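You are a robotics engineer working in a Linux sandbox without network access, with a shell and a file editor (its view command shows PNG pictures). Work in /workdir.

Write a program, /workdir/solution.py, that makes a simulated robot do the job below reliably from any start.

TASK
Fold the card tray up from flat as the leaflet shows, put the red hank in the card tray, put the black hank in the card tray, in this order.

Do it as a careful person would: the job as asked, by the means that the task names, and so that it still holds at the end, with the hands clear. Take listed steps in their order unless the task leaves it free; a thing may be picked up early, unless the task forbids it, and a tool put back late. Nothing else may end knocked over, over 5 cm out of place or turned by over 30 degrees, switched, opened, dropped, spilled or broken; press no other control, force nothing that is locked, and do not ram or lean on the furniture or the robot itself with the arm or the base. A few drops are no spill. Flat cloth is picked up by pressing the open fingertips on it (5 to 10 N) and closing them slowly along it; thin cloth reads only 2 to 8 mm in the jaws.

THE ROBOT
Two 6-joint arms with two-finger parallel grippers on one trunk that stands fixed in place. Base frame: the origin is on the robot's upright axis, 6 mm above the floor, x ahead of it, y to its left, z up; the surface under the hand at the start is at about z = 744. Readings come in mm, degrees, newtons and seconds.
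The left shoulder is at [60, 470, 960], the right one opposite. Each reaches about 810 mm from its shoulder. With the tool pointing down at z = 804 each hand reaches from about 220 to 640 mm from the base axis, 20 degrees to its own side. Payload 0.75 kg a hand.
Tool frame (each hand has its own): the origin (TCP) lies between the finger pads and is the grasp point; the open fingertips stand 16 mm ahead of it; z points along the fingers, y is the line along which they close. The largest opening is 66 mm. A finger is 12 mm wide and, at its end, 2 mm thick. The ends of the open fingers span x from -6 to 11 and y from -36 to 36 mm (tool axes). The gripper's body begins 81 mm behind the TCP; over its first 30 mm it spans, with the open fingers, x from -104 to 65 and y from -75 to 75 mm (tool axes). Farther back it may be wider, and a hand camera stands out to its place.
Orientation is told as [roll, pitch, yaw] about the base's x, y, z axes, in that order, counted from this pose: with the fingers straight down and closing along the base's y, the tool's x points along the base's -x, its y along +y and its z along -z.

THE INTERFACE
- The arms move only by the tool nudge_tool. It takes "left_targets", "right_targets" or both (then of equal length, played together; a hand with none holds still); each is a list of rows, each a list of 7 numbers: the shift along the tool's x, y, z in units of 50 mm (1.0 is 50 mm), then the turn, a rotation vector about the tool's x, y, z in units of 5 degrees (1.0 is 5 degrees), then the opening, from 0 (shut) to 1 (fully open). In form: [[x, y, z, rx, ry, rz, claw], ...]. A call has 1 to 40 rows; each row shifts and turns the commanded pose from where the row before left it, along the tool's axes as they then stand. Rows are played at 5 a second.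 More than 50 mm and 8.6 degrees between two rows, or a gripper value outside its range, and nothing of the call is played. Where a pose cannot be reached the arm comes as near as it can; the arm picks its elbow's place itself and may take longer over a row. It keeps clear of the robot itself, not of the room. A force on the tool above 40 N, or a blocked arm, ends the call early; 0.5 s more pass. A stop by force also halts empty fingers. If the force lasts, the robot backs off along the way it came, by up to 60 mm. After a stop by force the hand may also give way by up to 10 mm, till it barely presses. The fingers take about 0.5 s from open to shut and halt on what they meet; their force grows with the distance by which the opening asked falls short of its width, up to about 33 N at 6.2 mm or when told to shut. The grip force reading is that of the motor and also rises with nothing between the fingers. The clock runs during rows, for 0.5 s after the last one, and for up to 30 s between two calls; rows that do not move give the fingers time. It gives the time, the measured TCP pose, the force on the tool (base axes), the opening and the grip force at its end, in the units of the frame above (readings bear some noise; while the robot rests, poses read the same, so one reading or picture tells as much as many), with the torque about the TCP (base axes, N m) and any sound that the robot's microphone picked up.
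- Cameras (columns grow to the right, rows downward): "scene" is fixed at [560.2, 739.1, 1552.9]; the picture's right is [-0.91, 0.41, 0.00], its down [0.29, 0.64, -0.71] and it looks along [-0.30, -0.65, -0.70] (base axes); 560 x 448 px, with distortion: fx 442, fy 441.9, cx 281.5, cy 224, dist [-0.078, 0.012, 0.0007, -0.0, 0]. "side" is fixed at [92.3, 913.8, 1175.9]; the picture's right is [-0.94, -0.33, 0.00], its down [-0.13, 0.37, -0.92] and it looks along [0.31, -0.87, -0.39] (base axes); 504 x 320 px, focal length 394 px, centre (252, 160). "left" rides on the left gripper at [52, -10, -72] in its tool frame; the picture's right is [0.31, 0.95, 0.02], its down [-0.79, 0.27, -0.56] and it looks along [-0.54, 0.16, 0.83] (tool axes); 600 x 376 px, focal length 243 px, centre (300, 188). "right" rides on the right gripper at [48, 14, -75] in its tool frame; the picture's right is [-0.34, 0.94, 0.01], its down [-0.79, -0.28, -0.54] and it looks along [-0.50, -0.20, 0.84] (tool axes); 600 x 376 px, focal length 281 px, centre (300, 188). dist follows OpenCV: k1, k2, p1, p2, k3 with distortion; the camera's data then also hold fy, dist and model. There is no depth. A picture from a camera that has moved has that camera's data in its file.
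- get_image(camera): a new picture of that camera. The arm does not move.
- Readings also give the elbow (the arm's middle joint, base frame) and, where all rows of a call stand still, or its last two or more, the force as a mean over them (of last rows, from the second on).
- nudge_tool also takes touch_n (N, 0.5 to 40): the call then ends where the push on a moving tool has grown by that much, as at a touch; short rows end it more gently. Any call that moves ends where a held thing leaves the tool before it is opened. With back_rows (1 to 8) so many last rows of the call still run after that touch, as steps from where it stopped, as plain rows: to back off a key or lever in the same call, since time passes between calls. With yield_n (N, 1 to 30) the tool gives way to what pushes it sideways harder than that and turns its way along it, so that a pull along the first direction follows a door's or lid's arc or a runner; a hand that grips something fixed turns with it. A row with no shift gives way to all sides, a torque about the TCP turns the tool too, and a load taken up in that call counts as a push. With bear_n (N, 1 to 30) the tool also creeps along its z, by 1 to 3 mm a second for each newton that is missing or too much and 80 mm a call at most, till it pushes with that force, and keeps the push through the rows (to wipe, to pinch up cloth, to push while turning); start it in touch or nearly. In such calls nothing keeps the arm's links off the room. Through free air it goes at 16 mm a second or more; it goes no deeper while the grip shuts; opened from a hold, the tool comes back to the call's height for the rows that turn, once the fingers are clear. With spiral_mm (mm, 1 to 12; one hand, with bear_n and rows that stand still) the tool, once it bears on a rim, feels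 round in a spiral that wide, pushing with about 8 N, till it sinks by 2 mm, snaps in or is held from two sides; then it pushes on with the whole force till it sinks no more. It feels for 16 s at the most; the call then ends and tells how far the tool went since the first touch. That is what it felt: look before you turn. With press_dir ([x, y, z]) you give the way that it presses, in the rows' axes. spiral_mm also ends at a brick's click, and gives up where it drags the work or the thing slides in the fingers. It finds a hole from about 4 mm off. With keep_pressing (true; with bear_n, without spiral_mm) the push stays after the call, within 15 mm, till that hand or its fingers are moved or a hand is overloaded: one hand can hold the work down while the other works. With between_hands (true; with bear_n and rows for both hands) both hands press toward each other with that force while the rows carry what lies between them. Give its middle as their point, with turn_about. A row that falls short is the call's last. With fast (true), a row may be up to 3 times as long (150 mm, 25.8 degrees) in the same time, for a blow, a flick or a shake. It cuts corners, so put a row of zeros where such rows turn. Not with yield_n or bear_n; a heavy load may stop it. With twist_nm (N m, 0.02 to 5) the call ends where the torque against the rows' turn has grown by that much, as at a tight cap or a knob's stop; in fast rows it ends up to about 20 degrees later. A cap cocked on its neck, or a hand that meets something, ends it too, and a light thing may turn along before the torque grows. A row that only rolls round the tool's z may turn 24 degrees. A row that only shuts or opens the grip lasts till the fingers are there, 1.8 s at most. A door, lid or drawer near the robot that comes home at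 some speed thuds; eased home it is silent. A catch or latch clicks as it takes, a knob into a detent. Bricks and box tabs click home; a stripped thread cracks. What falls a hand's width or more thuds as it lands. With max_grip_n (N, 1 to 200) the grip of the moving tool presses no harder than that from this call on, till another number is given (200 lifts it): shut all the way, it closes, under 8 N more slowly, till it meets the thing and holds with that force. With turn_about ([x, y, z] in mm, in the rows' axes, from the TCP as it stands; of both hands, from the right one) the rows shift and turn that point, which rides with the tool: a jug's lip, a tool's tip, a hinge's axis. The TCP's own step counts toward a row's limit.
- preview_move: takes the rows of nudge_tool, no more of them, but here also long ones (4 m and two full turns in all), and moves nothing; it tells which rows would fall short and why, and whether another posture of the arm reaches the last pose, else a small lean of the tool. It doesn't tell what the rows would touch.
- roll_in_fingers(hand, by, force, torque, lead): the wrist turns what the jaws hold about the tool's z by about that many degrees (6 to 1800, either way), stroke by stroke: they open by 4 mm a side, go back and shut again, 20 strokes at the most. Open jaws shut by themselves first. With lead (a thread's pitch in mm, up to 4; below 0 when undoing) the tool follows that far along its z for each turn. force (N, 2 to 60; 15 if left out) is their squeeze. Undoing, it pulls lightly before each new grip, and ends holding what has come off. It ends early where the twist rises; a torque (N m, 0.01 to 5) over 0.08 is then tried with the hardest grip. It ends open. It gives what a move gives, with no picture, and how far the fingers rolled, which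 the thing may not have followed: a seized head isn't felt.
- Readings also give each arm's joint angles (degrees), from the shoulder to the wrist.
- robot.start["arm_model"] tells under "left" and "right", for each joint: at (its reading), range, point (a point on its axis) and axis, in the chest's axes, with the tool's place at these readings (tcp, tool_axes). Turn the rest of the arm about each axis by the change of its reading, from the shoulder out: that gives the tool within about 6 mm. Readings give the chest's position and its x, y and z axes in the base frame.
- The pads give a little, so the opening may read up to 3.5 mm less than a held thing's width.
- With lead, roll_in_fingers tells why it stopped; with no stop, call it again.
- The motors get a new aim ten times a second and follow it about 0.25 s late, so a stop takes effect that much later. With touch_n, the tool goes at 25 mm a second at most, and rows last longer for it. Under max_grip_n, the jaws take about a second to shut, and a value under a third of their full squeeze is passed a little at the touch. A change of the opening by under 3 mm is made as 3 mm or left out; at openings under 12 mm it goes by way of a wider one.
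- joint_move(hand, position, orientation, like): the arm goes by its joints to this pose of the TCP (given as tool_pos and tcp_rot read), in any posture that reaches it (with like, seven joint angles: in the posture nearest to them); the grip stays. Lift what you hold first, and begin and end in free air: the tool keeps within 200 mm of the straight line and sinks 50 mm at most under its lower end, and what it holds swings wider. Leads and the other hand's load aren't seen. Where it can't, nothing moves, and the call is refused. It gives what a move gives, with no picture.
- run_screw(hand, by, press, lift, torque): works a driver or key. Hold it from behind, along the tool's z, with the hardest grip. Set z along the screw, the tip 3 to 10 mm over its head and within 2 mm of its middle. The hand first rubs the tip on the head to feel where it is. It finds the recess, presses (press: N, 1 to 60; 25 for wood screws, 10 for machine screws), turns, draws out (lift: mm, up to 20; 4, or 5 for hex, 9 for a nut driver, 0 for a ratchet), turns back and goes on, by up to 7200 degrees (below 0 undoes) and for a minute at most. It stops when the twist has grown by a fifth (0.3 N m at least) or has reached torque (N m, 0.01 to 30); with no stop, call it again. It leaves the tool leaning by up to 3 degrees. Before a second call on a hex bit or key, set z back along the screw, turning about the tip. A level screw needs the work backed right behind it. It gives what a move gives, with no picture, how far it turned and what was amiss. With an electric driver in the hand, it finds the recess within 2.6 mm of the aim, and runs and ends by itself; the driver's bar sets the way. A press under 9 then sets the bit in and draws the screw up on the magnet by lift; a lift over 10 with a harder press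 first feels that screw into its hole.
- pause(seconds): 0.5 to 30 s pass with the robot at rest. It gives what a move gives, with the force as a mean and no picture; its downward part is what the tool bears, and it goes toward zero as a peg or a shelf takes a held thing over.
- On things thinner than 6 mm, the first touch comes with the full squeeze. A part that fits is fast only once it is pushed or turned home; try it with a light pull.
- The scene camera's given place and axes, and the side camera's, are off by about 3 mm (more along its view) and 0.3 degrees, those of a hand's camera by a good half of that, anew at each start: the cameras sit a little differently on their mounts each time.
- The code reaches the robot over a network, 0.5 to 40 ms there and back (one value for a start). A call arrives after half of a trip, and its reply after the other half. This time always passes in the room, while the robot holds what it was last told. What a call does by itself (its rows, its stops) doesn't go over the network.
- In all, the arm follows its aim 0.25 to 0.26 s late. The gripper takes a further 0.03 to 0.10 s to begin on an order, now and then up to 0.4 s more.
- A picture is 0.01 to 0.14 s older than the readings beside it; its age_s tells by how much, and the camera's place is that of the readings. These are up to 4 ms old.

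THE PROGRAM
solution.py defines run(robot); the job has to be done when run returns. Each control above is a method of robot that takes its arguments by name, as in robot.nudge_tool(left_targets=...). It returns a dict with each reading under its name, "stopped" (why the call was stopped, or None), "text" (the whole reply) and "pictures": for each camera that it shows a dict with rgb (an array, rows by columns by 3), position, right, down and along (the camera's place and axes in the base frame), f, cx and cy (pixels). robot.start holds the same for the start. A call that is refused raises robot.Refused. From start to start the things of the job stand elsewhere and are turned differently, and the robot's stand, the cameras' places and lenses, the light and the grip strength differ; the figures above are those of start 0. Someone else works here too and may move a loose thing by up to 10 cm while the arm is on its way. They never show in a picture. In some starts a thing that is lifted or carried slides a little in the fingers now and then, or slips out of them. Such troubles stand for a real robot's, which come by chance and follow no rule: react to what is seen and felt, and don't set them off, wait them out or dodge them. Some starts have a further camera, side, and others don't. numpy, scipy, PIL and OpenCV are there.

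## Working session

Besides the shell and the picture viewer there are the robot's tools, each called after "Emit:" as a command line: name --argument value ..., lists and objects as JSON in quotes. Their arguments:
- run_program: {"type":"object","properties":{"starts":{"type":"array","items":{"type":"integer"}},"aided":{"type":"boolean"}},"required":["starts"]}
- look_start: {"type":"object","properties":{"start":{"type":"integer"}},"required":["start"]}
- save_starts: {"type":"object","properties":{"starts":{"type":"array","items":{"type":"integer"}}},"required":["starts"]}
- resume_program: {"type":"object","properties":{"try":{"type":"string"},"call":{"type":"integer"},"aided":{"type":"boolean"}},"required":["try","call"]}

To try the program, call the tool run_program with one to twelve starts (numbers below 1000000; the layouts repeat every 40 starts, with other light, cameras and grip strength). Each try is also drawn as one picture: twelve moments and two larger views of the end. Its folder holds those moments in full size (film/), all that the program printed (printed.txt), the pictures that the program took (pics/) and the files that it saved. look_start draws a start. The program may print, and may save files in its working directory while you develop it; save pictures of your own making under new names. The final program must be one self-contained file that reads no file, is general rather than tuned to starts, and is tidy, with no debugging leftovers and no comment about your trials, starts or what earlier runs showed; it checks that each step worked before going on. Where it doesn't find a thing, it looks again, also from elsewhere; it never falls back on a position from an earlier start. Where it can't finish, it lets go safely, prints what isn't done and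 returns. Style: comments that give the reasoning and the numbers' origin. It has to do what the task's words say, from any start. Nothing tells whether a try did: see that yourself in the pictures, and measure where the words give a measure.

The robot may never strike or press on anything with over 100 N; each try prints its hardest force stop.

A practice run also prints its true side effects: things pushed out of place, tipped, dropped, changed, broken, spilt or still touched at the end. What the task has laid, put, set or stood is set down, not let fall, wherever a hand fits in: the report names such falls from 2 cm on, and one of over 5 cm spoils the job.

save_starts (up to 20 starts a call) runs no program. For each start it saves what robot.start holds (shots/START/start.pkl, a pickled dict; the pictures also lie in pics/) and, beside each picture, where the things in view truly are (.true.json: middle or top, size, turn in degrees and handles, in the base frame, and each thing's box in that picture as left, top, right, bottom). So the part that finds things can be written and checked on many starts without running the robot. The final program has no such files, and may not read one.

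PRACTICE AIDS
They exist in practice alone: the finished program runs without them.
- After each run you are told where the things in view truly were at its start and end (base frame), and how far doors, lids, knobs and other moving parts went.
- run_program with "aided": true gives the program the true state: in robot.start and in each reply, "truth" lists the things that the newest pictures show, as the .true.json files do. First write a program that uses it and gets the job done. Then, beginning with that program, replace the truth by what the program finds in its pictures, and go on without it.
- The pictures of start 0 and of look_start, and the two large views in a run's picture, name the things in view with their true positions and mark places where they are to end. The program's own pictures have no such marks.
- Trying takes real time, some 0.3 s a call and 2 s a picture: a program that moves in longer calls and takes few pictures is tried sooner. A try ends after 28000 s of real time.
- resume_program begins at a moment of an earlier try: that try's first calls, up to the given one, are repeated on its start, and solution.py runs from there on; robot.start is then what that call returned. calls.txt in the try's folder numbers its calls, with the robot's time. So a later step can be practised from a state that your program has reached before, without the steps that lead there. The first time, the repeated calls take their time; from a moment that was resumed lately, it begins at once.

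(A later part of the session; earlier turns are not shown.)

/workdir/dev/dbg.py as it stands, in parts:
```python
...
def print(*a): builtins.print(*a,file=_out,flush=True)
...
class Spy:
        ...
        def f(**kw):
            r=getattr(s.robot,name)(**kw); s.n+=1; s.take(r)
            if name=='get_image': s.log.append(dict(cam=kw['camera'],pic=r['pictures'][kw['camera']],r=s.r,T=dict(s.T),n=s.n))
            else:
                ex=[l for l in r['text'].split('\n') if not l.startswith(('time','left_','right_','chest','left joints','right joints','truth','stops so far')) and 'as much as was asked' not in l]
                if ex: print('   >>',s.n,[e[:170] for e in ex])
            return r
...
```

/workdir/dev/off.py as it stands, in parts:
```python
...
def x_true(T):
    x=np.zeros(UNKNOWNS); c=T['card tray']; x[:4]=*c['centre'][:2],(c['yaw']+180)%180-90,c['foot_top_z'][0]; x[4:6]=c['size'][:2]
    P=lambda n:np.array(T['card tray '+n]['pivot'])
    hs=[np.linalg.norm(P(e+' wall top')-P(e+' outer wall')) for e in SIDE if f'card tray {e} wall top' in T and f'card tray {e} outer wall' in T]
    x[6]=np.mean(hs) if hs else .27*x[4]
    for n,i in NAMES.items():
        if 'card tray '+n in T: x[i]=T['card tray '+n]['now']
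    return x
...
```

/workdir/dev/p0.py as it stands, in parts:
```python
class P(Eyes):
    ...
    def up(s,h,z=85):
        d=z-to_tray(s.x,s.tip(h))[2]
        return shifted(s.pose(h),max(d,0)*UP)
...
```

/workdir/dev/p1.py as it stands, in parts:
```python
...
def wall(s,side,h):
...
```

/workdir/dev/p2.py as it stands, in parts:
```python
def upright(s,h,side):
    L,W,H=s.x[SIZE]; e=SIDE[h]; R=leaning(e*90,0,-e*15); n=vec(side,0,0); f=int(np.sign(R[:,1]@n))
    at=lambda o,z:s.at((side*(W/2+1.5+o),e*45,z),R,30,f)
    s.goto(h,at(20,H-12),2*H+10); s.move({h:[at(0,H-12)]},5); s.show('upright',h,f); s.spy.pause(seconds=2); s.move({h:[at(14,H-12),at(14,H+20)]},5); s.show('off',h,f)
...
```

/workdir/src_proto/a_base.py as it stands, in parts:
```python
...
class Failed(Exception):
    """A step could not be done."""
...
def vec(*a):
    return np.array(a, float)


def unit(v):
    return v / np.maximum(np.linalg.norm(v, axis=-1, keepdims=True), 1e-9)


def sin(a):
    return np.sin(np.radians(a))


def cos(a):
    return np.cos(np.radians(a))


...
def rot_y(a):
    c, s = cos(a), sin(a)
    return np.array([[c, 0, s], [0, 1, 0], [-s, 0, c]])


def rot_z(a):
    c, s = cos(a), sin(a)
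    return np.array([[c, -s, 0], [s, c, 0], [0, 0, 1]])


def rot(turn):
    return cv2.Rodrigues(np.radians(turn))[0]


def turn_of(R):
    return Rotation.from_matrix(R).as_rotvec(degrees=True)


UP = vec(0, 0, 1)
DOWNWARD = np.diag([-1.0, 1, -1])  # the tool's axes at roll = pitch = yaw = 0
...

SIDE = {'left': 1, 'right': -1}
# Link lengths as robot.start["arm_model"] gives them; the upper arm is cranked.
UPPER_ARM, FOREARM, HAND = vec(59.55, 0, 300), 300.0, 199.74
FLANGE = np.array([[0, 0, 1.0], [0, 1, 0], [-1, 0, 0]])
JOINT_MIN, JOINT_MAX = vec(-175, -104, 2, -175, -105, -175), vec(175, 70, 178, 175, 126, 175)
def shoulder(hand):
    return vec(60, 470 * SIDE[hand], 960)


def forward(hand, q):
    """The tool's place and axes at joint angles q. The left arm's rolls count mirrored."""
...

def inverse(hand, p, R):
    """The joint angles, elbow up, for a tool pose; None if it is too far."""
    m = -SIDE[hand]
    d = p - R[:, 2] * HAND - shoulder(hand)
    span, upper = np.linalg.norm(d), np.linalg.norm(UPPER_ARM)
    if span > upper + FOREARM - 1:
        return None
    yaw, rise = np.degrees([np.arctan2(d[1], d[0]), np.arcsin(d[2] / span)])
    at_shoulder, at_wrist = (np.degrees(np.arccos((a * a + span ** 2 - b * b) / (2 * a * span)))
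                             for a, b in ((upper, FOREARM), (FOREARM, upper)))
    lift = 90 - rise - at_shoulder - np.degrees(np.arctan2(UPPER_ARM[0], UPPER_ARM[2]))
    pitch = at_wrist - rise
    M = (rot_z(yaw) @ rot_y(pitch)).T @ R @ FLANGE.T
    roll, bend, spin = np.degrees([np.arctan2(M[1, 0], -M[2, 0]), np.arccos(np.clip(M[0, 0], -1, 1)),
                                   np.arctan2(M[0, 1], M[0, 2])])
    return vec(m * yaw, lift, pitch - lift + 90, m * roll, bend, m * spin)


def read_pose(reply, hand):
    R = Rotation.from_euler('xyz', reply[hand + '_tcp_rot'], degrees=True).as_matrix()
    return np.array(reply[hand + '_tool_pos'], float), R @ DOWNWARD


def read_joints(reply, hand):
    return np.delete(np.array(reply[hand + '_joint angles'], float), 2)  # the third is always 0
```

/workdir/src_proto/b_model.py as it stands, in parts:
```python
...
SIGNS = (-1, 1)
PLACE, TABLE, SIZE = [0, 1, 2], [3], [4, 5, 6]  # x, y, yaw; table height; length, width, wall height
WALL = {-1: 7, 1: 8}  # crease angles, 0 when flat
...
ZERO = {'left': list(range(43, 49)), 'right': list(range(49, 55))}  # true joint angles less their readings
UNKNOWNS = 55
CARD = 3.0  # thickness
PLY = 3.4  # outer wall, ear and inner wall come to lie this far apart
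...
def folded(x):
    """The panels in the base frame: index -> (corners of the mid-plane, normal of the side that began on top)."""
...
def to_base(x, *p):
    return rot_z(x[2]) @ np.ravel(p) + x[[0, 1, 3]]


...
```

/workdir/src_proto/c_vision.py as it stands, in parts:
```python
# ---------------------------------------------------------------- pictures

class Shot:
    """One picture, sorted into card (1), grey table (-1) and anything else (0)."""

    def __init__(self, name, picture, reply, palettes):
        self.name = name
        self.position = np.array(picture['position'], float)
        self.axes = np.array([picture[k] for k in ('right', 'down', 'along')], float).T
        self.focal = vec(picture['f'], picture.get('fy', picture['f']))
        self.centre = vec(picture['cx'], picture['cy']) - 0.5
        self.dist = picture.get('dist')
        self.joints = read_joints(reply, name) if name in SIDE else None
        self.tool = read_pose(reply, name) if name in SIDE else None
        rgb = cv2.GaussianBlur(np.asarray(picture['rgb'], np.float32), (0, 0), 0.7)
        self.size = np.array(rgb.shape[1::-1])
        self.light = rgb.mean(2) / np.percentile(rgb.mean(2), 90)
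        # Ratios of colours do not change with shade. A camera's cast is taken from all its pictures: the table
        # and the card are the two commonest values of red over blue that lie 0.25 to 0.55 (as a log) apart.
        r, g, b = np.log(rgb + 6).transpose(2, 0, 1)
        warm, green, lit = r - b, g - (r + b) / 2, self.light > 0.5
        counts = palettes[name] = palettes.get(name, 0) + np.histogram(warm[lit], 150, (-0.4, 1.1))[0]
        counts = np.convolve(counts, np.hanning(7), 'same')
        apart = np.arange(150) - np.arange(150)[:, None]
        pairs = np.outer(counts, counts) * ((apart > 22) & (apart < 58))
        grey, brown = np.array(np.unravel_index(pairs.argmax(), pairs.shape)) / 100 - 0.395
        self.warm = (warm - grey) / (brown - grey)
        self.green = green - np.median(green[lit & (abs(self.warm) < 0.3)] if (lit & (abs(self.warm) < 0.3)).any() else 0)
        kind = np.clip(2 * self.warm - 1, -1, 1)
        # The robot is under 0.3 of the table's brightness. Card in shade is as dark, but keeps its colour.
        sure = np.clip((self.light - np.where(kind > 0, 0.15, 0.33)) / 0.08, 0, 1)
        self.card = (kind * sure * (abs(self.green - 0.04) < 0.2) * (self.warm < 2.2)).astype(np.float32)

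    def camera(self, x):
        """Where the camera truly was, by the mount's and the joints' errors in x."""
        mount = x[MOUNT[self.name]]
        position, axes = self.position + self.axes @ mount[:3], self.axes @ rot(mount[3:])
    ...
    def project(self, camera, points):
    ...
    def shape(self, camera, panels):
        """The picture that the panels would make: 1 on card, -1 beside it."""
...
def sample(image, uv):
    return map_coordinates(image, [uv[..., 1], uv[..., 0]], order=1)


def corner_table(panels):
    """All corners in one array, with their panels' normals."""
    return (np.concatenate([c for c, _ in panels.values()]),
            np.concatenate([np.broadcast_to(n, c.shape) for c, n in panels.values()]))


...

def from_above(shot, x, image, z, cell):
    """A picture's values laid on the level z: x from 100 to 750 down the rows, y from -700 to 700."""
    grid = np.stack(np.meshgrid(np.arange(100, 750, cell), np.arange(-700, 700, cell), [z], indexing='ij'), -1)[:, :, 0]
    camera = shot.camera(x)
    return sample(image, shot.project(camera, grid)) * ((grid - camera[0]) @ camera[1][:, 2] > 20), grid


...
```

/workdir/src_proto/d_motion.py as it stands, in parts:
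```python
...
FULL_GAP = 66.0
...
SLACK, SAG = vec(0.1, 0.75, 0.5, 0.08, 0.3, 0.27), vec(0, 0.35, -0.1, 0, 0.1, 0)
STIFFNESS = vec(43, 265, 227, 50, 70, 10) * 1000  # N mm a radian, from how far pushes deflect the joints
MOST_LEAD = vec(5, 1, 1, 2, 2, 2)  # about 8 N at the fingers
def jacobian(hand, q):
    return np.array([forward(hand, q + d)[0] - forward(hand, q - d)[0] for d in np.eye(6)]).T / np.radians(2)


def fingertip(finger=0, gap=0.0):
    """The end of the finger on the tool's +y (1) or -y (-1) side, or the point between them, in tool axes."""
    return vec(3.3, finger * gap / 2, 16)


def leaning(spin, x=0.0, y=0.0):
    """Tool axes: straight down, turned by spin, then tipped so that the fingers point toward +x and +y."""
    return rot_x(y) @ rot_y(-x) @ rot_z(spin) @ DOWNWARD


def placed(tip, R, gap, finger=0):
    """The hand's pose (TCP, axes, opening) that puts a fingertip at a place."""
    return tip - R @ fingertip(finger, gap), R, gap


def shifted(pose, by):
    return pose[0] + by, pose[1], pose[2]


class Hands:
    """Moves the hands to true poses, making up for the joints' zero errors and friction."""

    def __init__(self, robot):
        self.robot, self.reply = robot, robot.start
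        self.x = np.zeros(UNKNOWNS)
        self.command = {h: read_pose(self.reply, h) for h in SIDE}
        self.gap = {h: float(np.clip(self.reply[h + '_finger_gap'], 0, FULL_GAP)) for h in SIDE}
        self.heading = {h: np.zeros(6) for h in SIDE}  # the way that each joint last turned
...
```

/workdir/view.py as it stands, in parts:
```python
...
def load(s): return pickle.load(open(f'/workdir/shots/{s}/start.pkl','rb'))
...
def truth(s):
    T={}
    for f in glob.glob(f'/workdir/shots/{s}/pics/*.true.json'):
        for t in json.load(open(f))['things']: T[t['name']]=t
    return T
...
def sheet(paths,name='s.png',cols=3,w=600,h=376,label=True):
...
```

```bash
cd /workdir && python - <<'E'
import re
s=open('src/a_base.py').read()
old=s[s.index('def inverse(hand'):s.index('def read_pose')]
new='''def inverse(hand, p, R):
    """The joint angles, elbow up, for a tool pose or a stack of them, and how many mm of reach are to spare."""
    m = -SIDE[hand]
    d = p - R[..., 2] * HAND - shoulder(hand)
    span, upper = np.linalg.norm(d, axis=-1), np.linalg.norm(UPPER_ARM)
    yaw, rise = np.degrees([np.arctan2(d[..., 1], d[..., 0]), np.arcsin(d[..., 2] / span)])
    at_shoulder, at_wrist = (np.degrees(np.arccos(np.clip((a * a + span ** 2 - b * b) / (2 * a * span), -1, 1)))
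                             for a, b in ((upper, FOREARM), (FOREARM, upper)))
    lift = 90 - rise - at_shoulder - np.degrees(np.arctan2(UPPER_ARM[0], UPPER_ARM[2]))
    pitch = at_wrist - rise
    M = Rotation.from_euler('ZY', np.stack([yaw, pitch], -1), degrees=True).inv().as_matrix() @ R @ FLANGE.T
    roll, bend, spin = np.degrees([np.arctan2(M[..., 1, 0], -M[..., 2, 0]), np.arccos(np.clip(M[..., 0, 0], -1, 1)),
                                   np.arctan2(M[..., 0, 1], M[..., 0, 2])])
    return np.stack([m * yaw, lift, pitch - lift + 90, m * roll, bend, m * spin], -1), upper + FOREARM - span


def to_spare(hand, p, R):
    """How far a pose is from the arm's limits, in mm; a degree of a joint's range counts as 2 mm."""
    q, reach = inverse(hand, p, R)
    return np.minimum(reach, 2 * np.minimum(q - JOINT_MIN, JOINT_MAX - q).min(-1))


'''
s=s.replace(old,new).replace("SIDE = {'left': 1, 'right': -1}\n","SIDE = {'left': 1, 'right': -1}\nHAND_AT = {1: 'left', -1: 'right'}\n")
open('src/a_base.py','w').write(s)
E
cat > src/f_poses.py <<'E'
# ---------------------------------------------------------------- where the hands go
# `end` also names the hand on that side. Each hand leans toward its own shoulder, for reach and to leave the
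# other one room. A finger flares by 19 degrees along the tool's x and by 25 on its outer face.

def on_tray(x, tip, R, gap=0.0, finger=0):
    return placed(to_base(x, tip), rot_z(x[2]) @ R, gap, finger)


def outward(side, angle):
    """The way from a long wall's crease to its free edge (tray axes)."""
    return vec(side * cos(angle), 0, sin(angle))


def standing_by(x, end):
    return on_tray(x, (-20, end * 190, 110), leaning(0, 0, -end * 25), FULL_GAP)


def holding(x, end, across, along, lean=25):
    return on_tray(x, (across, along, 6), leaning(0, 0, -end * lean))


def prising(x, end, side, along, off=0.0, up=0.0):
    """The outer finger's lowest corner at the foot of a long wall's edge; the other finger is 14 mm up."""
    _, width, height = x[SIZE]
    R = leaning(end * 90, -12 * side, -end * 26)
    tip = side * (width / 2 + height * cos(x[WALL[side]]) + off), along, up + 4.8 * abs(R[2, 0])
    return on_tray(x, tip, R, FULL_GAP, -end * side)


def sweeping(x, end, side, along, angle, off=0.0):
    """The outer finger behind a long wall, 13 mm past its edge."""
    _, width, height = x[SIZE]
    edge = vec(side * (width / 2 + off), along, CARD / 2) + height * outward(side, angle)
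    tip = edge - 13 * outward(side, max(angle, 78)) + CARD / 2 * outward(side, angle - 90)
    return on_tray(x, tip, leaning(end * 90, -5 * side, -end * 22), 50, -end * side)


def pinching(x, end, side, gap=0.0, depth=25.0, roll=0.0):
    """The fingers astride a standing long wall, with the tray rolled up about its opposite edge."""
    _, width, height = x[SIZE]
    tilt, rolled, pivot = rot_y(side * (90 - x[WALL[side]])), rot_y(-side * roll), vec(-side * width / 2, 0, 0)
    tip = vec(side * width / 2, end * 35, CARD / 2) + tilt @ UP * (height - depth)
    return on_tray(x, pivot + rolled @ (tip - pivot), rolled @ tilt @ leaning(-end * 90, 0, -end * 20), gap)


def straddling(x, end, side, angle, gap, up=14.0):
    """The fingers astride an ear, far enough out that their flare clears the long wall."""
    length, width, _ = x[SIZE]
    tilt = rot_y(side * np.interp(angle, (0, 45, 120), (7, 6, 0)))
    tip = tilt @ vec(-side * sin(angle) * 0.35 * width, end * cos(angle) * 0.35 * width, up)
    return on_tray(x, vec(side * width / 2, end * (length / 2 - PLY), 0) + tip,
                   tilt @ leaning(side * end * (angle - 90)), gap)


def wedging(x, end, side, under, angle):
    """The lower finger's tip under an end flap, `under` mm in from its hem."""
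    length, width, height = x[SIZE]
    radius = 2 * height + PLY - under
    tip = side * np.interp(angle, (10, 50), (45, 30)), end * (length / 2 + radius * cos(angle)), radius * sin(angle)
    return on_tray(x, tip, leaning(0, 0, -end * 45), FULL_GAP, end)


def righting(x, end, side, off):
    """The outer finger beside a standing long wall."""
    _, width, height = x[SIZE]
    tip = side * (width / 2 + CARD / 2 + off), end * 45, height - 12
    return on_tray(x, tip, leaning(end * 90, 0, -end * 15), 30, -end * side)


TUCK_AT = 10  # across the tray; the holding hand is off the middle the other way, so that the grippers pass


def tucking(x, end, outer, bent, along=42.0, pinched=False):
    """The leading finger on an inner wall, `along` mm from its crease, with that wall `bent` from upright.

    When pinched, the trailing finger backs the outer wall, which sets the lean and the opening.
    """
    length, _, height = x[SIZE]

    def way(angle):  # in from the end's crease, and up
        return vec(-cos(angle), sin(angle))

    lead = (vec(0, CARD / 2) + height * way(outer) + 2 * PLY * way((outer + 90 + bent) / 2)
            + along * way(90 + bent) + 2 * way(bent))
    span = lead - min(height - 14, lead[1]) * way(outer) - CARD / 2 * way(outer - 90) if pinched else 60 * way(150)
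    R = leaning(0, 0, -end * np.degrees(np.arctan2(span[1], span[0])))
    return on_tray(x, (TUCK_AT, end * (length / 2 - lead[0]), lead[1]), R, np.linalg.norm(span), -end)


def squeezing(x, end, up, gap):
    """The fingers astride a doubled end wall, the trailing one against its outside."""
    return on_tray(x, (TUCK_AT, end * (x[SIZE[0]] / 2 - max(PLY, (gap - CARD) / 2)), up), DOWNWARD, gap)


def floor_hold(x, end):
    """Where a hand holds the floor as near its own end as its flare allows: across, along, lean."""
    length, width, height = x[SIZE]
    return 40 - width / 2, end * (length / 2 - 13 - 0.87 * height), 20


def flap_hold(x, end):
    return 0, end * (x[SIZE[0]] / 2 + 35), 20


def laying(x, end, side, up, gap):
    """A hank beside a long wall. Leaning toward that wall lets the finger's outer face go down along it."""
    across = side * min(30, x[SIZE[1]] / 2 - 40)
    return on_tray(x, (across, end * 5, up), leaning(-end * 90, side * 17, -end * 8), gap)


E
cat > src/g_plan.py <<'E'
# ---------------------------------------------------------------- finding room
# A step's needs are the poses at its extremes, as (end, pose). The shoulders are so far apart, and the robot's
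# platform so near, that the tray often has to be drawn to another place for a step.

def wall_needs(x, side, end, along):
    """Prising `along` mm from the middle, toward the working hand."""
    return [(-end, holding(x, -end, -25 * side, end * (along - 32))), (end, prising(x, end, side, end * along, 14)),
            (end, sweeping(x, end, side, end * along, 25, 10))]


def ear_needs(x, end):
    return [(-end, holding(x, -end, *flap_hold(x, -end)))] + [
        (end, straddling(x, end, side, angle, 40)) for side in SIGNS for angle in (0, 145)]


def flap_needs(x, end, side):
    return [(-end, pinching(x, -end, side, 44)), (end, wedging(x, end, side, -15, 4)),
            (end, wedging(x, end, side, 22, 90))]


def tuck_needs(x, end):
    return [(-end, holding(x, -end, *floor_hold(x, -end))), (end, tucking(x, end, 40, -45)),
            (end, squeezing(x, end, 20, 30))] + [(end, righting(x, end, side, 15)) for side in SIGNS]


def hank_needs(x, end, side):
    return [(end, laying(x, end, side, 12, 60))]


def stacked(places):
    turns = Rotation.from_euler('z', places[:, 2:], degrees=True).as_matrix()
    return turns, places * (1, 1, 0)


def off_hanks(points, hanks):
    """How far points are from the nearest hank, seen from above. A hank is about 130 by 48 mm."""
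    distance = np.full(points.shape[:-1], 1e3)
    for middle, angle in hanks:
        d, axis = points[..., :2] - middle, vec(cos(angle), sin(angle))
        distance = np.minimum(distance, np.linalg.norm(d - np.clip(d @ axis, -42, 42)[..., None] * axis, axis=-1) - 25)
    return distance


def room(x, needs, places, hanks):
    """The least clearance (mm) that a step would have, for each of the tray's places."""
    origin = x.copy()
    origin[PLACE] = 0
    turns, shifts = stacked(places)
    least = np.full(len(places), 1e3)
    for end, (p, R, gap) in needs(origin):
        # Fingertip, finger, rail, the two cameras and the wrist.
        half = [(3, gap / 2 + 3, 16), (20, gap / 2 + 17, -18), (-16, gap / 2 + 17, -18), (30, gap / 2 + 29, -54),
                (-30, gap / 2 + 29, -54), (20, 75, -81), (-20, 75, -81), (20, 75, -110), (-20, 75, -110),
                (80, 25, -65), (80, 25, -110), (-104, 25, -96), (-104, 25, -140)]
        body = np.r_[half, np.array(half) * (1, -1, 1)] @ R.T + p
        body = body @ turns.transpose(0, 2, 1) + shifts[:, None]
        platform = np.maximum(body[..., 0] - PLATFORM_FRONT, body[..., 2] - PLATFORM_TOP) - 5
        hank = np.maximum(off_hanks(body, hanks), 3 * (body[..., 2] - x[3] - 28))
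        reach = to_spare(HAND_AT[end], turns @ p + shifts + 50 * UP, turns @ R) - 6
        least = np.min([least, reach, platform.min(1), hank.min(1)], 0)
    return least


def free_places(x, footprint, hanks):
    """Places for the tray, its present one first.

    The table is sure to be there only where the blank lay, so the floor stays within that footprint. Beyond
    it stands the leaflet, so no part goes much farther from the robot than the blank did.
    """
    steps = np.meshgrid(np.arange(-120, 121, 8), np.arange(-168, 169, 14), np.arange(-40, 41, 4))
    places = x[PLACE] + np.stack(steps, -1).reshape(-1, 3)
    origin = x.copy()
    origin[PLACE] = 0
    turns, shifts = stacked(places)
    corners = corner_table(folded(origin))[0] @ turns.transpose(0, 2, 1) + shifts[:, None]

    def beyond(points, angles):
        ways = np.array([cos(angles), sin(angles), 0 * angles])
        return ((points @ ways).max(1) - (footprint @ ways).max(0)).max(1)

    free = ((beyond(corners[:, :4], np.arange(0, 360, 3)) < -6) & (beyond(corners, np.arange(-40, 41, 10)) < 25)
            & (off_hanks(corners, hanks).min(1) > 10))
    return np.r_[[x[PLACE]], places[free]]


E
sed -i 's/^JOINT_MIN, JOINT_MAX = .*/&\nPLATFORM_FRONT, PLATFORM_TOP = 175, 833  # the plate that carries the arms/' src/a_base.py
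cat > tmp/plan1.py <<'E'
exec(open('/workdir/dev/off.py').read())
def hanks_of(T): return [(np.array(T[c]['centre'][:2]),T[c]['yaw']) for c in ('red hank','black hank')]
if __name__=='__main__':
  for s in range(40):
    T=truth(s); x=x_true(T); hk=hanks_of(T); here=x[None,PLACE]; fp=corner_table(folded(x))[0]
    o={(sd,e,al):room(x,lambda y:wall_needs(y,sd,e,al),here,hk)[0] for sd in SIGNS for e in SIGNS for al in (-30,-5,20,45,70)}
    b=max(o,key=lambda k:min(o[k],15)-abs(k[2]-45)*.01-k[0]*.5)
    x[WALL[b[0]]]=84; t=time.time(); P=free_places(x,fp,hk)
    def best(f,opts,y): return np.max([room(y,lambda z:f(z,*k),P,hk) for k in opts],0)
    y=x.copy(); y[7:9]=84
    M=np.array([best(wall_needs,[(-b[0],e,al) for e in SIGNS for al in(20,45,70)],x)]+[best(ear_needs,[(e,)],y) for e in SIGNS]+[best(flap_needs,[(e,sd) for sd in SIGNS],y) for e in SIGNS]+[best(tuck_needs,[(e,)],y) for e in SIGNS])
    i=(np.minimum(M.min(0),12)-.02*np.linalg.norm((P-(390,0,0))*(1,1,3),axis=1)).argmax()
    print(s,x[:3].round(),b,round(o[b]),'|',len(P),P[i].round(),M[:,i].round().astype(int),'max',np.minimum(M.max(1),20).round().astype(int) if M[:,i].min()<3 else '',round(time.time()-t,1))
E
python tmp/plan1.py
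```

```text
0 [456.  -8.  -8.] (-1, 1, 45) 27 | 367 [416.   6.  -4.] [15 23 22 60 67 34 24] max  0.3
1 [ 444. -141.   25.] (-1, -1, -30) 21 | 290 [388. -85.  13.] [27 49 -3 10 45 47 15] max [20 20 17 20 20 20 15] 0.2
2 [451.  11. -11.] (-1, 1, 45) 24 | 283 [411.  11.  -7.] [21 20 19 25 53 37 20] max  0.2
3 [500. -20.   2.] (-1, 1, -5) 22 | 462 [452.  -6.   6.] [-16 -14 -10  45  33 -15   5] max [20 20 20 20 20 20 20] 0.2
4 [372. -37. -15.] (1, -1, 45) 41 | 521 [388. -37.  -7.] [ 5 21  2 47  5 43  4] max [20 20 20 20 20 20 20] 0.2
5 [386.  10. -21.] (-1, 1, 45) 38 | 384 [378.  10.  -5.] [35 25 44 44 32 48 47] max  0.2
6 [424. -84.   2.] (-1, 1, 45) 25 | 262 [392. -28.  -2.] [31 45 27 54 43 53 26] max  0.2
7 [314.  37.   7.] (1, 1, 45) 33 | 486 [338.  65.  15.] [-16   6 -16   8 -16   0  16] max [-6 20 15 20 20 20 20] 0.2
8 [434. -30.  -8.] (-1, 1, 45) 40 | 249 [402.  -2.  -4.] [25 37 30 16 56 43 31] max  0.2
9 [413. -55.   3.] (-1, -1, 20) 25 | 257 [389.   1.  -1.] [24 41 40 31 43 44 42] max  0.2
10 [447.  -6.  12.] (-1, -1, 45) 27 | 318 [415.  -6.   4.] [15 25 27 21 74 24 34] max  0.2
11 [404. -43.  -5.] (-1, 1, 45) 19 | 312 [388.  -1.  -1.] [23 36 34 45 27 45 40] max  0.2
12 [413. -61. -23.] (-1, 1, 45) 62 | 288 [429.  -5.  -3.] [16 34 19 63 75 32 13] max  0.2
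13 [390.  18.  -7.] (1, -1, 45) 19 | 529 [390.   4.  -7.] [14 24 34 48 40 46 35] max  0.2
14 [437. -59.   5.] (-1, -1, 20) 16 | 307 [389. -31.   1.] [23 45 25 44 13 51 27] max  0.2
15 [398. -43.   9.] (-1, -1, 45) 17 | 246 [390. -15.   1.] [19 43 34 21 22 46 34] max  0.2
16 [320.  69.  29.] (1, 1, 45) 38 | 544 [344.  41.  13.] [-13  21  -9  32   3  19  23] max [20 20 11 20 20 20 20] 0.2
17 [344.  -8.  40.] (-1, -1, 45) 47 | 358 [352. -36.  24.] [ 62  19 -14  37  19  25 -11] max [ 20  19 -14  20  19  20   4] 0.2
18 [ 347. -134.   10.] (1, -1, 20) 27 | 365 [355. -92.  10.] [-5 36 -3 19 29 35 14] max [20 20  4 20 20 20 20] 0.2
19 [ 354. -110.    8.] (1, -1, 45) 23 | 545 [378. -68.  12.] [13 46 -1 23 36 51 16] max [20 20 10 20 20 20 20] 0.2
20 [374.  26.  11.] (1, 1, 45) 45 | 493 [398.  -2.  -5.] [13 32 23 31 36 37 23] max  0.2
21 [367.  19.   3.] (1, 1, 45) 35 | 299 [391.   5.  -5.] [18 31 38 29 29 29 39] max  0.2
22 [353. -31. -13.] (1, -1, 45) 50 | 368 [385. -31.  -9.] [11 18 12 22 53 45  9] max  0.2
23 [385. -21.   4.] (1, -1, 45) 16 | 294 [401.  -7.   0.] [14 40 34 58 19 42 33] max  0.2
24 [406. -26.  44.] (-1, -1, 45) 44 | 353 [390. -26.  24.] [ 49  -1  -5  30 -10  10  -9] max [20 16 14 20 13 20  7] 0.2
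25 [ 431. -123.   20.] (-1, -1, -5) 15 | 392 [375. -53.   8.] [30 50 12 30 46 57 30] max  0.2
26 [422. -76.  27.] (-1, -1, 45) 16 | 382 [390. -48.  11.] [31 41  8 37 35 47 26] max  0.2
27 [420.  13. -18.] (-1, 1, 45) 38 | 333 [396.  -1.  -2.] [27 36 33 60 35 45 40] max  0.2
28 [359. -20. -10.] (1, -1, 45) 47 | 527 [383. -20. -10.] [15 13 25 25 32 40 17] max  0.2
29 [ 335. -168.  -36.] (-1, 1, 45) 37 | 349 [ 343. -140.  -16.] [ 15  -8 -62 -20  41  23 -56] max [ 15  -8 -62 -20  20  20 -56] 0.2
30 [387. -97.  17.] (-1, -1, 20) 18 | 405 [355. -55.   1.] [39 14  8 22 31 39 34] max  0.2
31 [402.  26. -10.] (-1, 1, 45) 30 | 274 [386.  -2.  -2.] [29 41 41 49 31 49 44] max  0.2
32 [341.  25.  22.] (1, 1, 45) 50 | 430 [365.  -3.  10.] [-5 40  7 30 11 39 30] max [20 20 20 20 20 20 20] 0.2
33 [377. -31. -30.] (-1, 1, 45) 49 | 444 [361. -17. -10.] [45  4 34 19 58 34 35] max  0.2
34 [448.  27.   1.] (-1, -1, 45) 31 | 229 [400.  -1.   1.] [15 31 32 26 57 37 39] max  0.2
35 [ 401. -117.   11.] (-1, -1, -5) 16 | 333 [369. -61.   3.] [30 31 12 20 31 40 23] max  0.2
36 [393.  21.   6.] (1, 1, 45) 27 | 305 [393.  -7.  -6.] [13 29 28 32 40 50 25] max  0.2
37 [484. -21.  -4.] (-1, 1, 45) 18 | 249 [444.   7.  -8.] [  8   1 -11  29  29  17 -10] max [20 20 20 20 20 20 20] 0.2
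38 [468.  -5. -11.] (-1, 1, 45) 23 | 255 [428.  23. -11.] [21 10  5 69 57 27  8] max  0.2
39 [400.  46. -17.] (-1, 1, 45) 31 | 151 [384.  18.  -9.] [37 15 38 13 29 33 42] max  0.2
```

```bash
cd /workdir && python - <<'E'
s=open('src/g_plan.py').read()
s=s[:s.index('def free_places')]+'''def free_places(x, footprint, hanks):
    """Places for the tray, its present one first, and a cost for each in the units of `room`.

    The table is sure to be there only between where the blank and the hanks lay, so the floor stays within
    that. Behind the blank stands the leaflet, so it costs much to go farther from the robot than the blank did.
    """
    steps = np.meshgrid(np.arange(-120, 121, 8), np.arange(-168, 169, 14), np.arange(-40, 41, 4))
    places = x[PLACE] + np.r_[np.zeros((1, 3)), np.stack(steps, -1).reshape(-1, 3)]
    origin = x.copy()
    origin[PLACE] = 0
    turns, shifts = stacked(places)
    corners = (corner_table(folded(origin))[0] @ turns.transpose(0, 2, 1) + shifts[:, None])[..., :2]

    def beyond(points, known, angles):
        ways = np.array([cos(angles), sin(angles)])
        return ((points @ ways).max(1) - (known @ ways).max(0)).max(1)

    behind = beyond(corners, footprint, np.arange(-40, 41, 10))
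    overhang = beyond(corners[:, :4], np.vstack([footprint] + [middle for middle, _ in hanks]), np.arange(0, 360, 2))
    edges = np.concatenate([corners, (corners + np.roll(corners, 1, 1)) / 2], 1)
    free = (overhang < -10) & (behind < 70) & (off_hanks(edges, hanks).min(1) > 10)
    free[0] = True
    cost = 0.15 * np.maximum(behind - 20, 0) + 0.03 * np.linalg.norm((places - BEST_PLACE) * (1, 1, 3), axis=1)
    return places[free], cost[free]


'''
s=s.replace('''def wall_needs''','''BEST_PLACE = vec(390, 0, 0)  # both arms reach all of the tray there


def wall_needs''',1)
open('src/g_plan.py','w').write(s)
s=open('tmp/plan1.py').read()
s=s.replace('P=free_places','P,C=free_places').replace('-.02*np.linalg.norm((P-(390,0,0))*(1,1,3),axis=1)','-C').replace("    print(s,","    if M[:,i].min()<8 or s in (16,17,24,29): print(s,")
open('tmp/plan1.py','w').write(s)
E
python tmp/plan1.py
```

```text
Traceback (most recent call last):
  File "/workdir/tmp/plan1.py", line 8, in <module>
    x[WALL[b[0]]]=84; t=time.time(); P,C=free_places(x,fp,hk)
                                         ~~~~~~~~~~~^^^^^^^^^
  File "/workdir/src/g_plan.py", line 84, in free_places
    behind = beyond(corners, footprint, np.arange(-40, 41, 10))
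  File "/workdir/src/g_plan.py", line 82, in beyond
    return ((points @ ways).max(1) - (known @ ways).max(0)).max(1)
                                      ~~~~~~^~~~~~
ValueError: matmul: Input operand 1 has a mismatch in its core dimension 0, with gufunc signature (n?,k),(k,m?)->(n?,m?) (size 2 is different from 3)
```

```bash
cd /workdir && sed -i 's/fp=corner_table(folded(x))\[0\]/fp=corner_table(folded(x))[0][:,:2]/' tmp/plan1.py && python tmp/plan1.py
```

```text
3 [500. -20.   2.] (-1, 1, -5) 22 | 1517 [460.  -6.   6.] [-22 -20 -13  43  33 -21  -1] max [20 20 20 20 20 20 20] 0.5
7 [314.  37.   7.] (1, 1, 45) 33 | 822 [354.  65.  11.] [-12   3   4  14  -4  -1  36] max [20 20 20 20 20 20 20] 0.4
12 [413. -61. -23.] (-1, 1, 45) 62 | 808 [437.  -5.  -3.] [ 9 29 13 60 74 26  7] max  0.4
16 [320.  69.  29.] (1, 1, 45) 38 | 1003 [368.  27.  13.] [ 3 17  2 32  3 13 27] max [20 20 20 20 20 20 20] 0.4
17 [344.  -8.  40.] (-1, -1, 45) 47 | 1363 [344. -22.   4.] [40 17 14 21 31 42 35] max  0.5
18 [ 347. -134.   10.] (1, -1, 20) 27 | 495 [371. -64.  10.] [ 5 49  3 26 17 52 21] max  0.3
24 [406. -26.  44.] (-1, -1, 45) 44 | 734 [406. -26.  12.] [31 22 10 46 13 24 30] max  0.4
29 [ 335. -168.  -36.] (-1, 1, 45) 37 | 2265 [335. -84.   4.] [47 10 10 26 20 37 30] max  0.7
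37 [484. -21.  -4.] (-1, 1, 45) 18 | 668 [444.  -7.  -4.] [ -2   6 -14  20  35  17 -10] max [20 20 20 20 20 20 20] 0.4
```

```bash
cd /workdir && sed -i 's/(overhang < -10)/(overhang < -5)/' src/g_plan.py && python - <<'E'
s=open('src/d_motion.py').read()
head=s[:s.index('class Hands')]
s=head+'''def joints_for(hand, pose):
    q, reach = inverse(hand, *pose[:2])
    if reach < 1:
        raise Failed(f'a place is out of the {hand} arm\\'s reach')
    return q


def lifted(pose, level):
    """The pose raised, if need be, till both fingertips are above a level."""
    p, R, gap = pose
    return shifted(pose, max(0, level - min((p + R @ fingertip(finger, gap))[2] for finger in SIGNS)) * UP)


class Hands:
    """Moves the hands to true poses, making up for the joints' zero errors and friction."""

    def __init__(self, robot):
        self.robot, self.reply = robot, robot.start
        self.x = np.zeros(UNKNOWNS)
        self.command = {h: read_pose(self.reply, h) for h in SIDE}
        self.gap = {h: float(np.clip(self.reply[h + '_finger_gap'], 0, FULL_GAP)) for h in SIDE}
        self.heading = {h: np.zeros(6) for h in SIDE}  # the way that each joint last turned
        self.lead = {h: np.zeros(6) for h in SIDE}  # how far a load held each joint back in the last move
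        self.clicks = 0

    def pose(self, hand):
        (p, R), q = read_pose(self.reply, hand), read_joints(self.reply, hand)
        (p0, R0), (p1, R1) = forward(hand, q), forward(hand, q + self.x[ZERO[hand]])
        return p + p1 - p0, R1 @ R0.T @ R, self.gap[hand]

    def tip(self, hand, finger=0):
        p, R, gap = self.pose(hand)
        return p + R @ fingertip(finger, gap)

    def force(self, hand):
        return np.array(self.reply[hand + '_wrist_force'], float)

    def opening(self, hand):
        return self.reply[hand + '_finger_gap']

    def call(self, control, **arguments):
        self.reply = control(**arguments)
        self.clicks += sum(sounds.count('click') for sounds in re.findall('heard:.*', self.reply['text']))

    def wait(self, seconds):
        self.call(self.robot.pause, seconds=seconds)

    def rest(self, hand):
        """The command under which the hand would stay where it is, pressing on nothing."""
        q = read_joints(self.reply, hand)
        p, R = forward(hand, q + SLACK * self.heading[hand] - SAG)
        # Stops and pressing calls shift the robot's command unseen, but seldom turn it.
        if np.linalg.norm(turn_of(R.T @ self.command[hand][1])) < 2.5:
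            R = self.command[hand][1]
        return read_pose(self.reply, hand)[0] + p - forward(hand, q)[0], R

    def send(self, commands, **options):
        """Play lists of commanded poses, one row each. Gives the rows played and why they ended early, or None."""
        count = len(next(iter(commands.values())))
        for start in range(0, count, 40):
            rows = {}
            for hand, poses in commands.items():
                chain = [self.command[hand]] + poses[start:start + 40]
                rows[hand + '_targets'] = [
                    [float(v) for v in (*(b[0] - a[0]) @ a[1] / 50, *turn_of(a[1].T @ b[1]) / 5,
                                        np.clip(b[2] / FULL_GAP, 0, 1))] for a, b in zip(chain, chain[1:])]
            self.call(self.robot.nudge_tool, **rows, **options)
            stopped = self.reply['stopped']
            row = re.search(r'row (\\d+)', stopped or '')
            played = min(count, start + (int(row.group(1)) if row else 40))
            for hand, poses in commands.items():
                self.command[hand] = read_pose(self.reply, hand) if stopped else poses[played - 1][:2]
                self.gap[hand] = poses[played - 1][2]
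            if stopped and re.search('passed its limit|blocked', stopped):
                raise Failed(stopped)
            if any(float(mm) > 8 for mm in re.findall(r'short by ([\\d.]+) mm', self.reply['text'])):
                raise Failed('an arm fell short')
            if stopped:
                break
        return played, stopped

    def move(self, paths, step=20.0, firm=False, carrying=False, **options):
        """Move hands through their lists of poses, by `step` mm a row at most.

        A firm move expects the load that held the last move back, and leads it by as much.
        """
        chains = {hand: [self.pose(hand)] for hand in paths}
        for goals in zip(*paths.values()):
            legs = [(chain, chain[-1], goal, turn_of(chain[-1][1].T @ goal[1]))
                    for chain, goal in zip(chains.values(), goals)]
            rows = 1 + int(max(max(np.linalg.norm(b[0] - a[0]) / step, np.linalg.norm(turn) / 5)
                               for _, a, b, turn in legs))
            for chain, a, b, turn in legs:
                chain += [(a[0] + t * (b[0] - a[0]), a[1] @ rot(t * turn), a[2] + t * (b[2] - a[2]))
                          for t in np.arange(1, rows + 1) / rows]
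        commands, headings, aims = {}, {}, {}
        for hand, chain in chains.items():
            joints = [inverse(hand, *chain[0][:2])[0]] + [joints_for(hand, pose) for pose in chain[1:]]
            if not firm:
                self.command[hand], self.lead[hand] = self.rest(hand), np.zeros(6)
            commands[hand], headings[hand] = [], [self.heading[hand]]
            for before, q, (_, _, gap) in zip(joints, joints[1:], chain[1:]):
                headings[hand].append(np.clip(headings[hand][-1] + (q - before) / 0.1, -1, 1))
                aims[hand] = q - self.x[ZERO[hand]] + self.lead[hand]
                commands[hand].append((*forward(hand, aims[hand] + SLACK * headings[hand][-1] - SAG), gap))
        played, stopped = self.send(commands, **options)
        for hand in paths:
            self.heading[hand] = headings[hand][played]
            self.lead[hand] = np.clip(aims[hand] - read_joints(self.reply, hand), -MOST_LEAD, MOST_LEAD) * (not stopped)
        if stopped and 'held thing' in stopped:
            if carrying:
                raise Failed('it slipped out of the fingers')
            # The robot also stops when card that merely lay between the fingers leaves them.
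            self.move({hand: chain[played + 1:] or chain[-1:] for hand, chain in chains.items()}, step, **options)

    def give(self, hand):
        """The matrix of how far (mm) the command must lead the hand to push with 1 N: the joints are springs."""
        J = jacobian(hand, read_joints(self.reply, hand))
        return J / STIFFNESS @ J.T

    def shift(self, hand, by, rows, **options):
        """Shift the command, keeping whatever push it has built up."""
        p, R = self.command[hand]
        self.send({hand: [(p + by * (k + 1) / rows, R, self.gap[hand]) for k in range(rows)]}, **options)

    def bear(self, hand, force, way, by, rows, **options):
        """Shift while the robot keeps up a force, its command creeping along `way`."""
        self.shift(hand, by, rows, bear_n=float(np.clip(force @ unit(way), 1, 30)),
                   press_dir=[float(v) for v in unit(way) @ self.command[hand][1]], **options)

    def across(self, hand):
        """The way that the waist moves the hand. The arm is softest, and its force reading truest, that way."""
        return unit(np.cross(UP, self.tip(hand) - shoulder(hand)))

    def sideways(self, hand, force):
        """The shift that brings the waist's share of the push to that of `force`."""
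        way = self.across(hand)
        return self.give(hand) @ way * ((force + self.force(hand)) @ way)

    def ease(self, hand):
        """Take the push out of a hand's command."""
        for _ in range(3):
            if np.linalg.norm(self.force(hand)) > 6:
                self.shift(hand, self.give(hand) @ self.force(hand) * 0.8, 5)

    def travel(self, goals, level):
        """Straight up to a level, then to above the goals, with each joint turning evenly."""
        paths = {}
        for hand, goal in goals.items():
            if np.linalg.norm(self.force(hand)) > 9:
                self.ease(hand)
            start = lifted(self.pose(hand), level)
            q0, q1 = joints_for(hand, start), joints_for(hand, lifted(goal, level))
            paths[hand] = [start] + [lifted((*forward(hand, q0 + t * (q1 - q0)), goal[2]), level)
                                     for t in np.linspace(0.2, 1, 5)]
        self.move(paths, 30)


'''
open('src/d_motion.py','w').write(s)

s=open('src/c_vision.py').read()
s=s[:s.index('def from_above')]+'''MAP_CORNER, MAP_END = vec(100, -700), vec(780, 700)  # the part of the table that is searched


def from_above(shot, x, image, z, cell):
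    """A picture's values laid on the level z, with the base's x down the rows and its y along them."""
    grid = np.stack(np.meshgrid(*(np.arange(a, b, cell) for a, b in zip(MAP_CORNER, MAP_END)), [z], indexing='ij'), -1)
    camera = shot.camera(x)
    return (sample(image, shot.project(camera, grid)) * ((grid - camera[0]) @ camera[1][:, 2] > 20))[..., 0]


def find_tray(shots, x, turns, scales=(1,)):
    """The tray's rough place: the shape that it would show each camera is tried everywhere on the table."""
    cell, half, best = 5, 72, (-np.inf, x)
    views = [cv2.copyMakeBorder(from_above(shot, x, shot.card, x[3], cell).astype(np.float32), *[half] * 4,
                                cv2.BORDER_CONSTANT) for shot in shots]
    for scale in scales:
        for turn in turns:
            y, fit = x.copy(), 0
            y[2], y[SIZE] = x[2] + turn, x[SIZE] * scale
            for shot, view in zip(shots, views):
                eye, cut = shot.camera(x)[0], np.zeros((2 * half + 1,) * 2, np.uint8)
                for corners, _ in folded(y).values():
                    shadow = (eye + (corners - eye) * (eye[2] - x[3]) / (eye[2] - corners[:, 2:]))[:, :2] - x[:2]
                    cv2.fillConvexPoly(cut, np.round(shadow[:, ::-1] / cell + half).astype(np.int32), 1)
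                kernel = (2.0 * cut - cv2.dilate(cut, np.ones((9, 9)))).astype(np.float32)
                fit = fit + cv2.matchTemplate(view, kernel, cv2.TM_CCORR) / abs(kernel).sum()
            if fit.max() > best[0]:
                y[:2] = MAP_CORNER + np.array(np.unravel_index(fit.argmax(), fit.shape)) * cell
                best = fit.max(), y
    return best[1]


def agreement(shots, x):
    panels = folded(x)
    return sum((shot.card * shot.shape(shot.camera(x), panels)).sum() for shot in shots)


def find_hank(shot, x, colour):
    """The middle and the heading of a hank that a picture shows whole, or None."""
    cell, level = 2, x[3] + 12  # half a hank's height
    mask = from_above(shot, x, shot.cord[colour].astype(np.float32), level, cell) > 0.5
    unseen = cv2.dilate(np.uint8(from_above(shot, x, np.ones_like(shot.card), level, cell) < 0.5), np.ones((5, 5)))
    # Closing bridges the band round the hank's waist.
    blobs = cv2.morphologyEx(np.uint8(mask), cv2.MORPH_CLOSE, cv2.getStructuringElement(cv2.MORPH_ELLIPSE, (15, 15)))
    count, labels = cv2.connectedComponents(blobs)
    best = 1, None
    for label in range(1, count):
        blob = labels == label
        if blob.sum() * cell ** 2 > 2000 and not unseen[blob].any() and mask[blob].mean() > 0.55:
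            points = MAP_CORNER + np.argwhere(blob) * cell
            variances, axes = np.linalg.eigh(np.cov(points.T))
            width, length = 3.8 * np.sqrt(variances)  # between a rectangle's 3.5 and an ellipse's 4
            odd = np.hypot((length - 132) / 45, (width - 52) / 30)
            if odd < best[0]:
                best = odd, (points.mean(0), np.degrees(np.arctan2(axes[1, 1], axes[0, 1])))
    return best[1]


'''
s=s.replace('''    """One picture, sorted into card (1), grey table (-1) and anything else (0)."""''','''    """One picture, sorted into card (1), grey table (-1) and anything else (0), and into the hanks' colours."""''')
s=s.replace('''.astype(np.float32)

    def camera''','''.astype(np.float32)
        vivid = (abs(self.green) > 0.25) | (self.warm > 3.2)  # the red hank is flecked with green and yellow
        self.cord = {'red': vivid, 'black': (self.light < 0.42) & ~vivid & (self.card < 0.5)}

    def camera''')
open('src/c_vision.py','w').write(s)
E
cat > tmp/hk.py <<'E'
exec(open('/workdir/dev/off.py').read())
ims=[]
for s in range(40):
    st=load(s); T=truth(s); x=x_true(T); out=[]
    for c in ('red','black'):
        t=T[c+' hank']; o=[]
        for n,p in st['pictures'].items():
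            sh=Shot(n,p,st,{}); f=find_hank(sh,x,c)
            if f: o.append(f"{n[:2]}:{np.linalg.norm(f[0]-t['centre'][:2]):.0f}/{(f[1]-t['yaw']+90)%180-90:.0f}")
            uv=sh.project(sh.camera(x),np.array(t['centre'])).astype(int)
            if n!='side' and not f and (uv>40).all() and (uv<sh.size-40).all():
                sl=np.s_[uv[1]-40:uv[1]+40,uv[0]-40:uv[0]+40]; im=np.hstack([p['rgb'][sl],np.dstack([np.uint8(sh.cord[c][sl])*255]*3)]); cv2.putText(im,f'{s}{n[:2]}',(0,10),0,.35,(255,255,0)); ims.append(im)
        out.append(' '.join(o))
    print(s,' | '.join(out))
sheet(ims,cols=6,w=200,h=100)
E
python tmp/hk.py
```

```text
0 sc:5/-0 le:13/1 si:1/3 | sc:12/4
1 sc:4/-2 | sc:5/-0 ri:10/-3 si:4/-3
2 sc:10/1 le:33/-15 si:9/13 | ri:16/-2 si:656/78
3 sc:5/1 le:10/0 si:3/-2 | sc:7/-8
4 sc:5/-1 le:45/6 si:7/-0 | sc:5/-2 ri:11/0 si:13/-12
5 sc:8/0 si:6/-0 | sc:4/-0
6 sc:4/-7 le:26/-4 si:3/0 | sc:3/-2
7 sc:5/-1 le:15/-2 si:7/0 | sc:8/5 ri:20/3 si:10/10
8 sc:10/-1 si:12/-1 | sc:19/-6
9 sc:3/-1 si:15/-10 | sc:6/-8 ri:7/-1 si:20/-9
10 si:8/1 | sc:1/3 ri:18/-3 si:26/-3
11 sc:4/-2 le:10/-4 si:8/-1 | sc:4/3
12 si:14/-11 | sc:221/-44
13 sc:4/1 le:25/-1 si:8/5 | si:8/-5
14 sc:7/-2 le:4/-4 si:12/-9 | si:27/18
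15 sc:3/-2 le:15/-5 | sc:1/0 si:3/0
16 sc:5/1 le:23/-0 | sc:9/-4 si:10/7
17 sc:4/0 | sc:11/7 si:7/8
18 sc:7/-1 le:6/-8 si:5/-1 | sc:11/-3 ri:6/-1
19 sc:7/-4 si:2/5 | sc:5/6 ri:3/2 si:525/42
20 sc:3/-3 si:3/-7 | ri:15/2 si:2/-4
21 sc:4/-0 si:13/4 | si:674/21
22 sc:5/-1 le:34/-16 si:3/1 | ri:28/4 si:39/-7
23 sc:7/2 si:5/4 | 
24 sc:13/-1 le:45/-6 | sc:18/3 si:751/22
25 sc:6/4 le:21/2 si:10/-2 | sc:7/-1
26 sc:12/12 si:3/12 | sc:387/-73 si:777/54
27 sc:11/-3 le:22/3 si:4/-0 | sc:272/-51
28 sc:2/-2 le:36/-0 si:1/3 | sc:4/6
29 sc:2/-1 le:21/1 si:18/-4 | sc:10/-3 ri:18/1 si:10/12
30 sc:7/-3 si:2/-3 | sc:7/6
31 sc:2/3 le:8/-1 si:4/2 | sc:4/2 ri:49/-2 si:7/-13
32 sc:6/-1 le:11/-5 si:9/-3 | sc:11/-3
33 sc:3/-2 si:1/6 | ri:5/-1 si:2/-6
34 sc:17/2 le:39/8 si:6/-2 | sc:22/-0 si:3/-11
35 le:21/-1 si:6/-4 | sc:3/0 si:3/3
36 le:13/-2 si:2/-6 | sc:1002/53
37 sc:2/-2 le:26/1 si:9/-6 | si:7/-9
38 sc:3/0 le:3/0 si:4/4 | sc:4/-3 ri:5/-0 si:936/-60
39 sc:1/1 le:9/1 si:6/11 | ri:32/1
```

View /workdir/tmp/s.png

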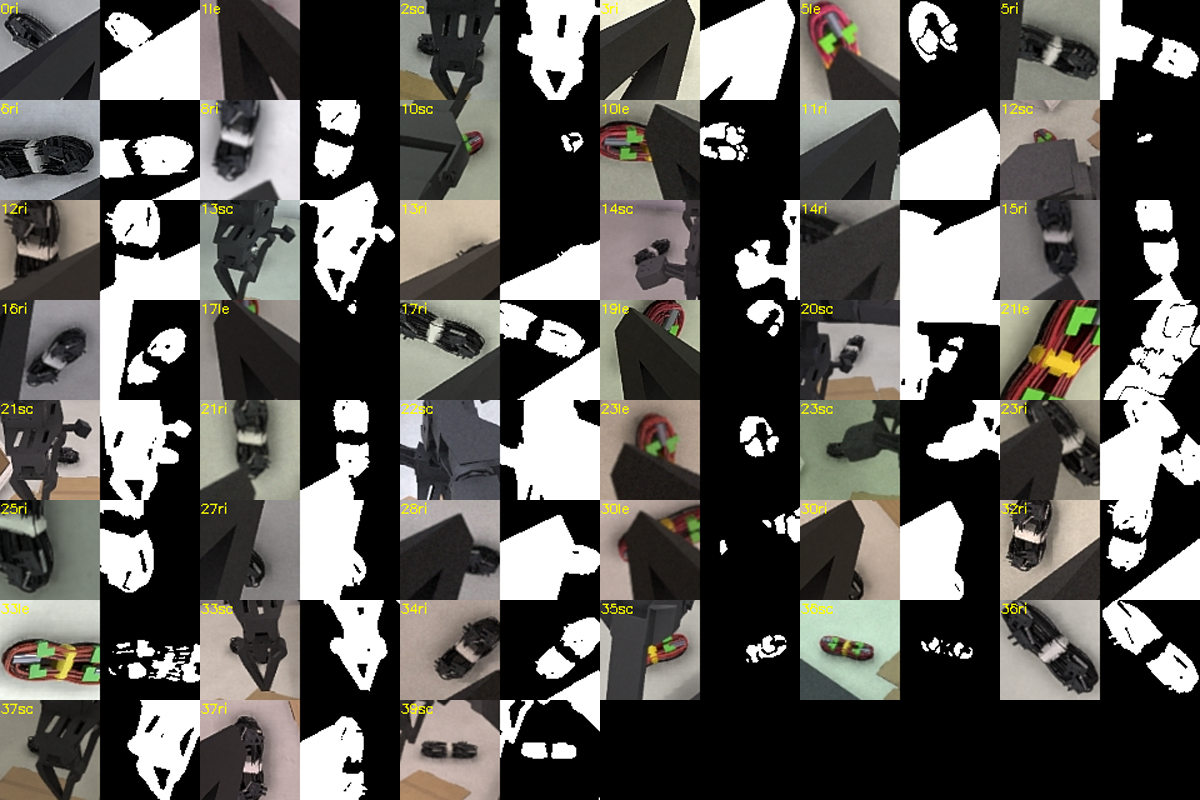

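```bash
cd /workdir && python - <<'E'
s=open('src/c_vision.py').read()
s=s.replace('''        vivid = (abs(self.green) > 0.25) | (self.warm > 3.2)  # the red hank is flecked with green and yellow
''','''        # Red over green is 0.16 on card and over 0.6 on the red hank, which is also flecked with green and yellow.
        vivid = ((warm - grey) / 2 - self.green > 0.45) | (self.green > 0.27)
''')
s=s[:s.index('def find_hank')]+'''def find_hank(shot, x, colour):
    """The middle and the heading of a hank that a picture shows whole, or None."""
    cell, level = 2, x[3] + 12  # half a hank's height
    mask = from_above(shot, x, shot.cord[colour].astype(np.float32), level, cell) > 0.5
    unseen = cv2.dilate(np.uint8(from_above(shot, x, np.ones_like(shot.card), level, cell) < 0.5), np.ones((5, 5)))
    labels = cv2.connectedComponents(np.uint8(mask) | unseen)[1]
    mask &= np.bincount(labels.ravel())[labels] * cell ** 2 < 11000  # the robot, and what the frame cuts off
    # Closing bridges the band round the hank's waist.
    blobs = cv2.morphologyEx(np.uint8(mask), cv2.MORPH_CLOSE, cv2.getStructuringElement(cv2.MORPH_ELLIPSE, (19, 19)))
    count, labels = cv2.connectedComponents(blobs)
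    best = 1, None
    for label in range(1, count):
        blob = labels == label
        if blob.sum() * cell ** 2 < 2000 or mask[blob].mean() < 0.6:
            continue
        points = MAP_CORNER + np.argwhere(blob) * cell
        variances, axes = np.linalg.eigh(np.cov(points.T))
        width, length = 3.8 * np.sqrt(variances)  # between a rectangle's 3.5 and an ellipse's 4
        odd = np.hypot((length - 132) / 45, (width - 52) / 30)
        waist = abs((points - points.mean(0)) @ axes[:, 1]) < 10
        if odd < best[0] and (colour == 'red' or mask[blob][waist].mean() < 0.8):  # the black one's band is pale
            best = odd, (points.mean(0), np.degrees(np.arctan2(axes[1, 1], axes[0, 1])))
    return best[1]


'''
open('src/c_vision.py','w').write(s)
E
python tmp/hk.py | awk -F'|' '{print $1 "|" $2}' | cut -c1-80 | paste - - | column -t -s$'\t'
```

```text
bash: column: command not found
```

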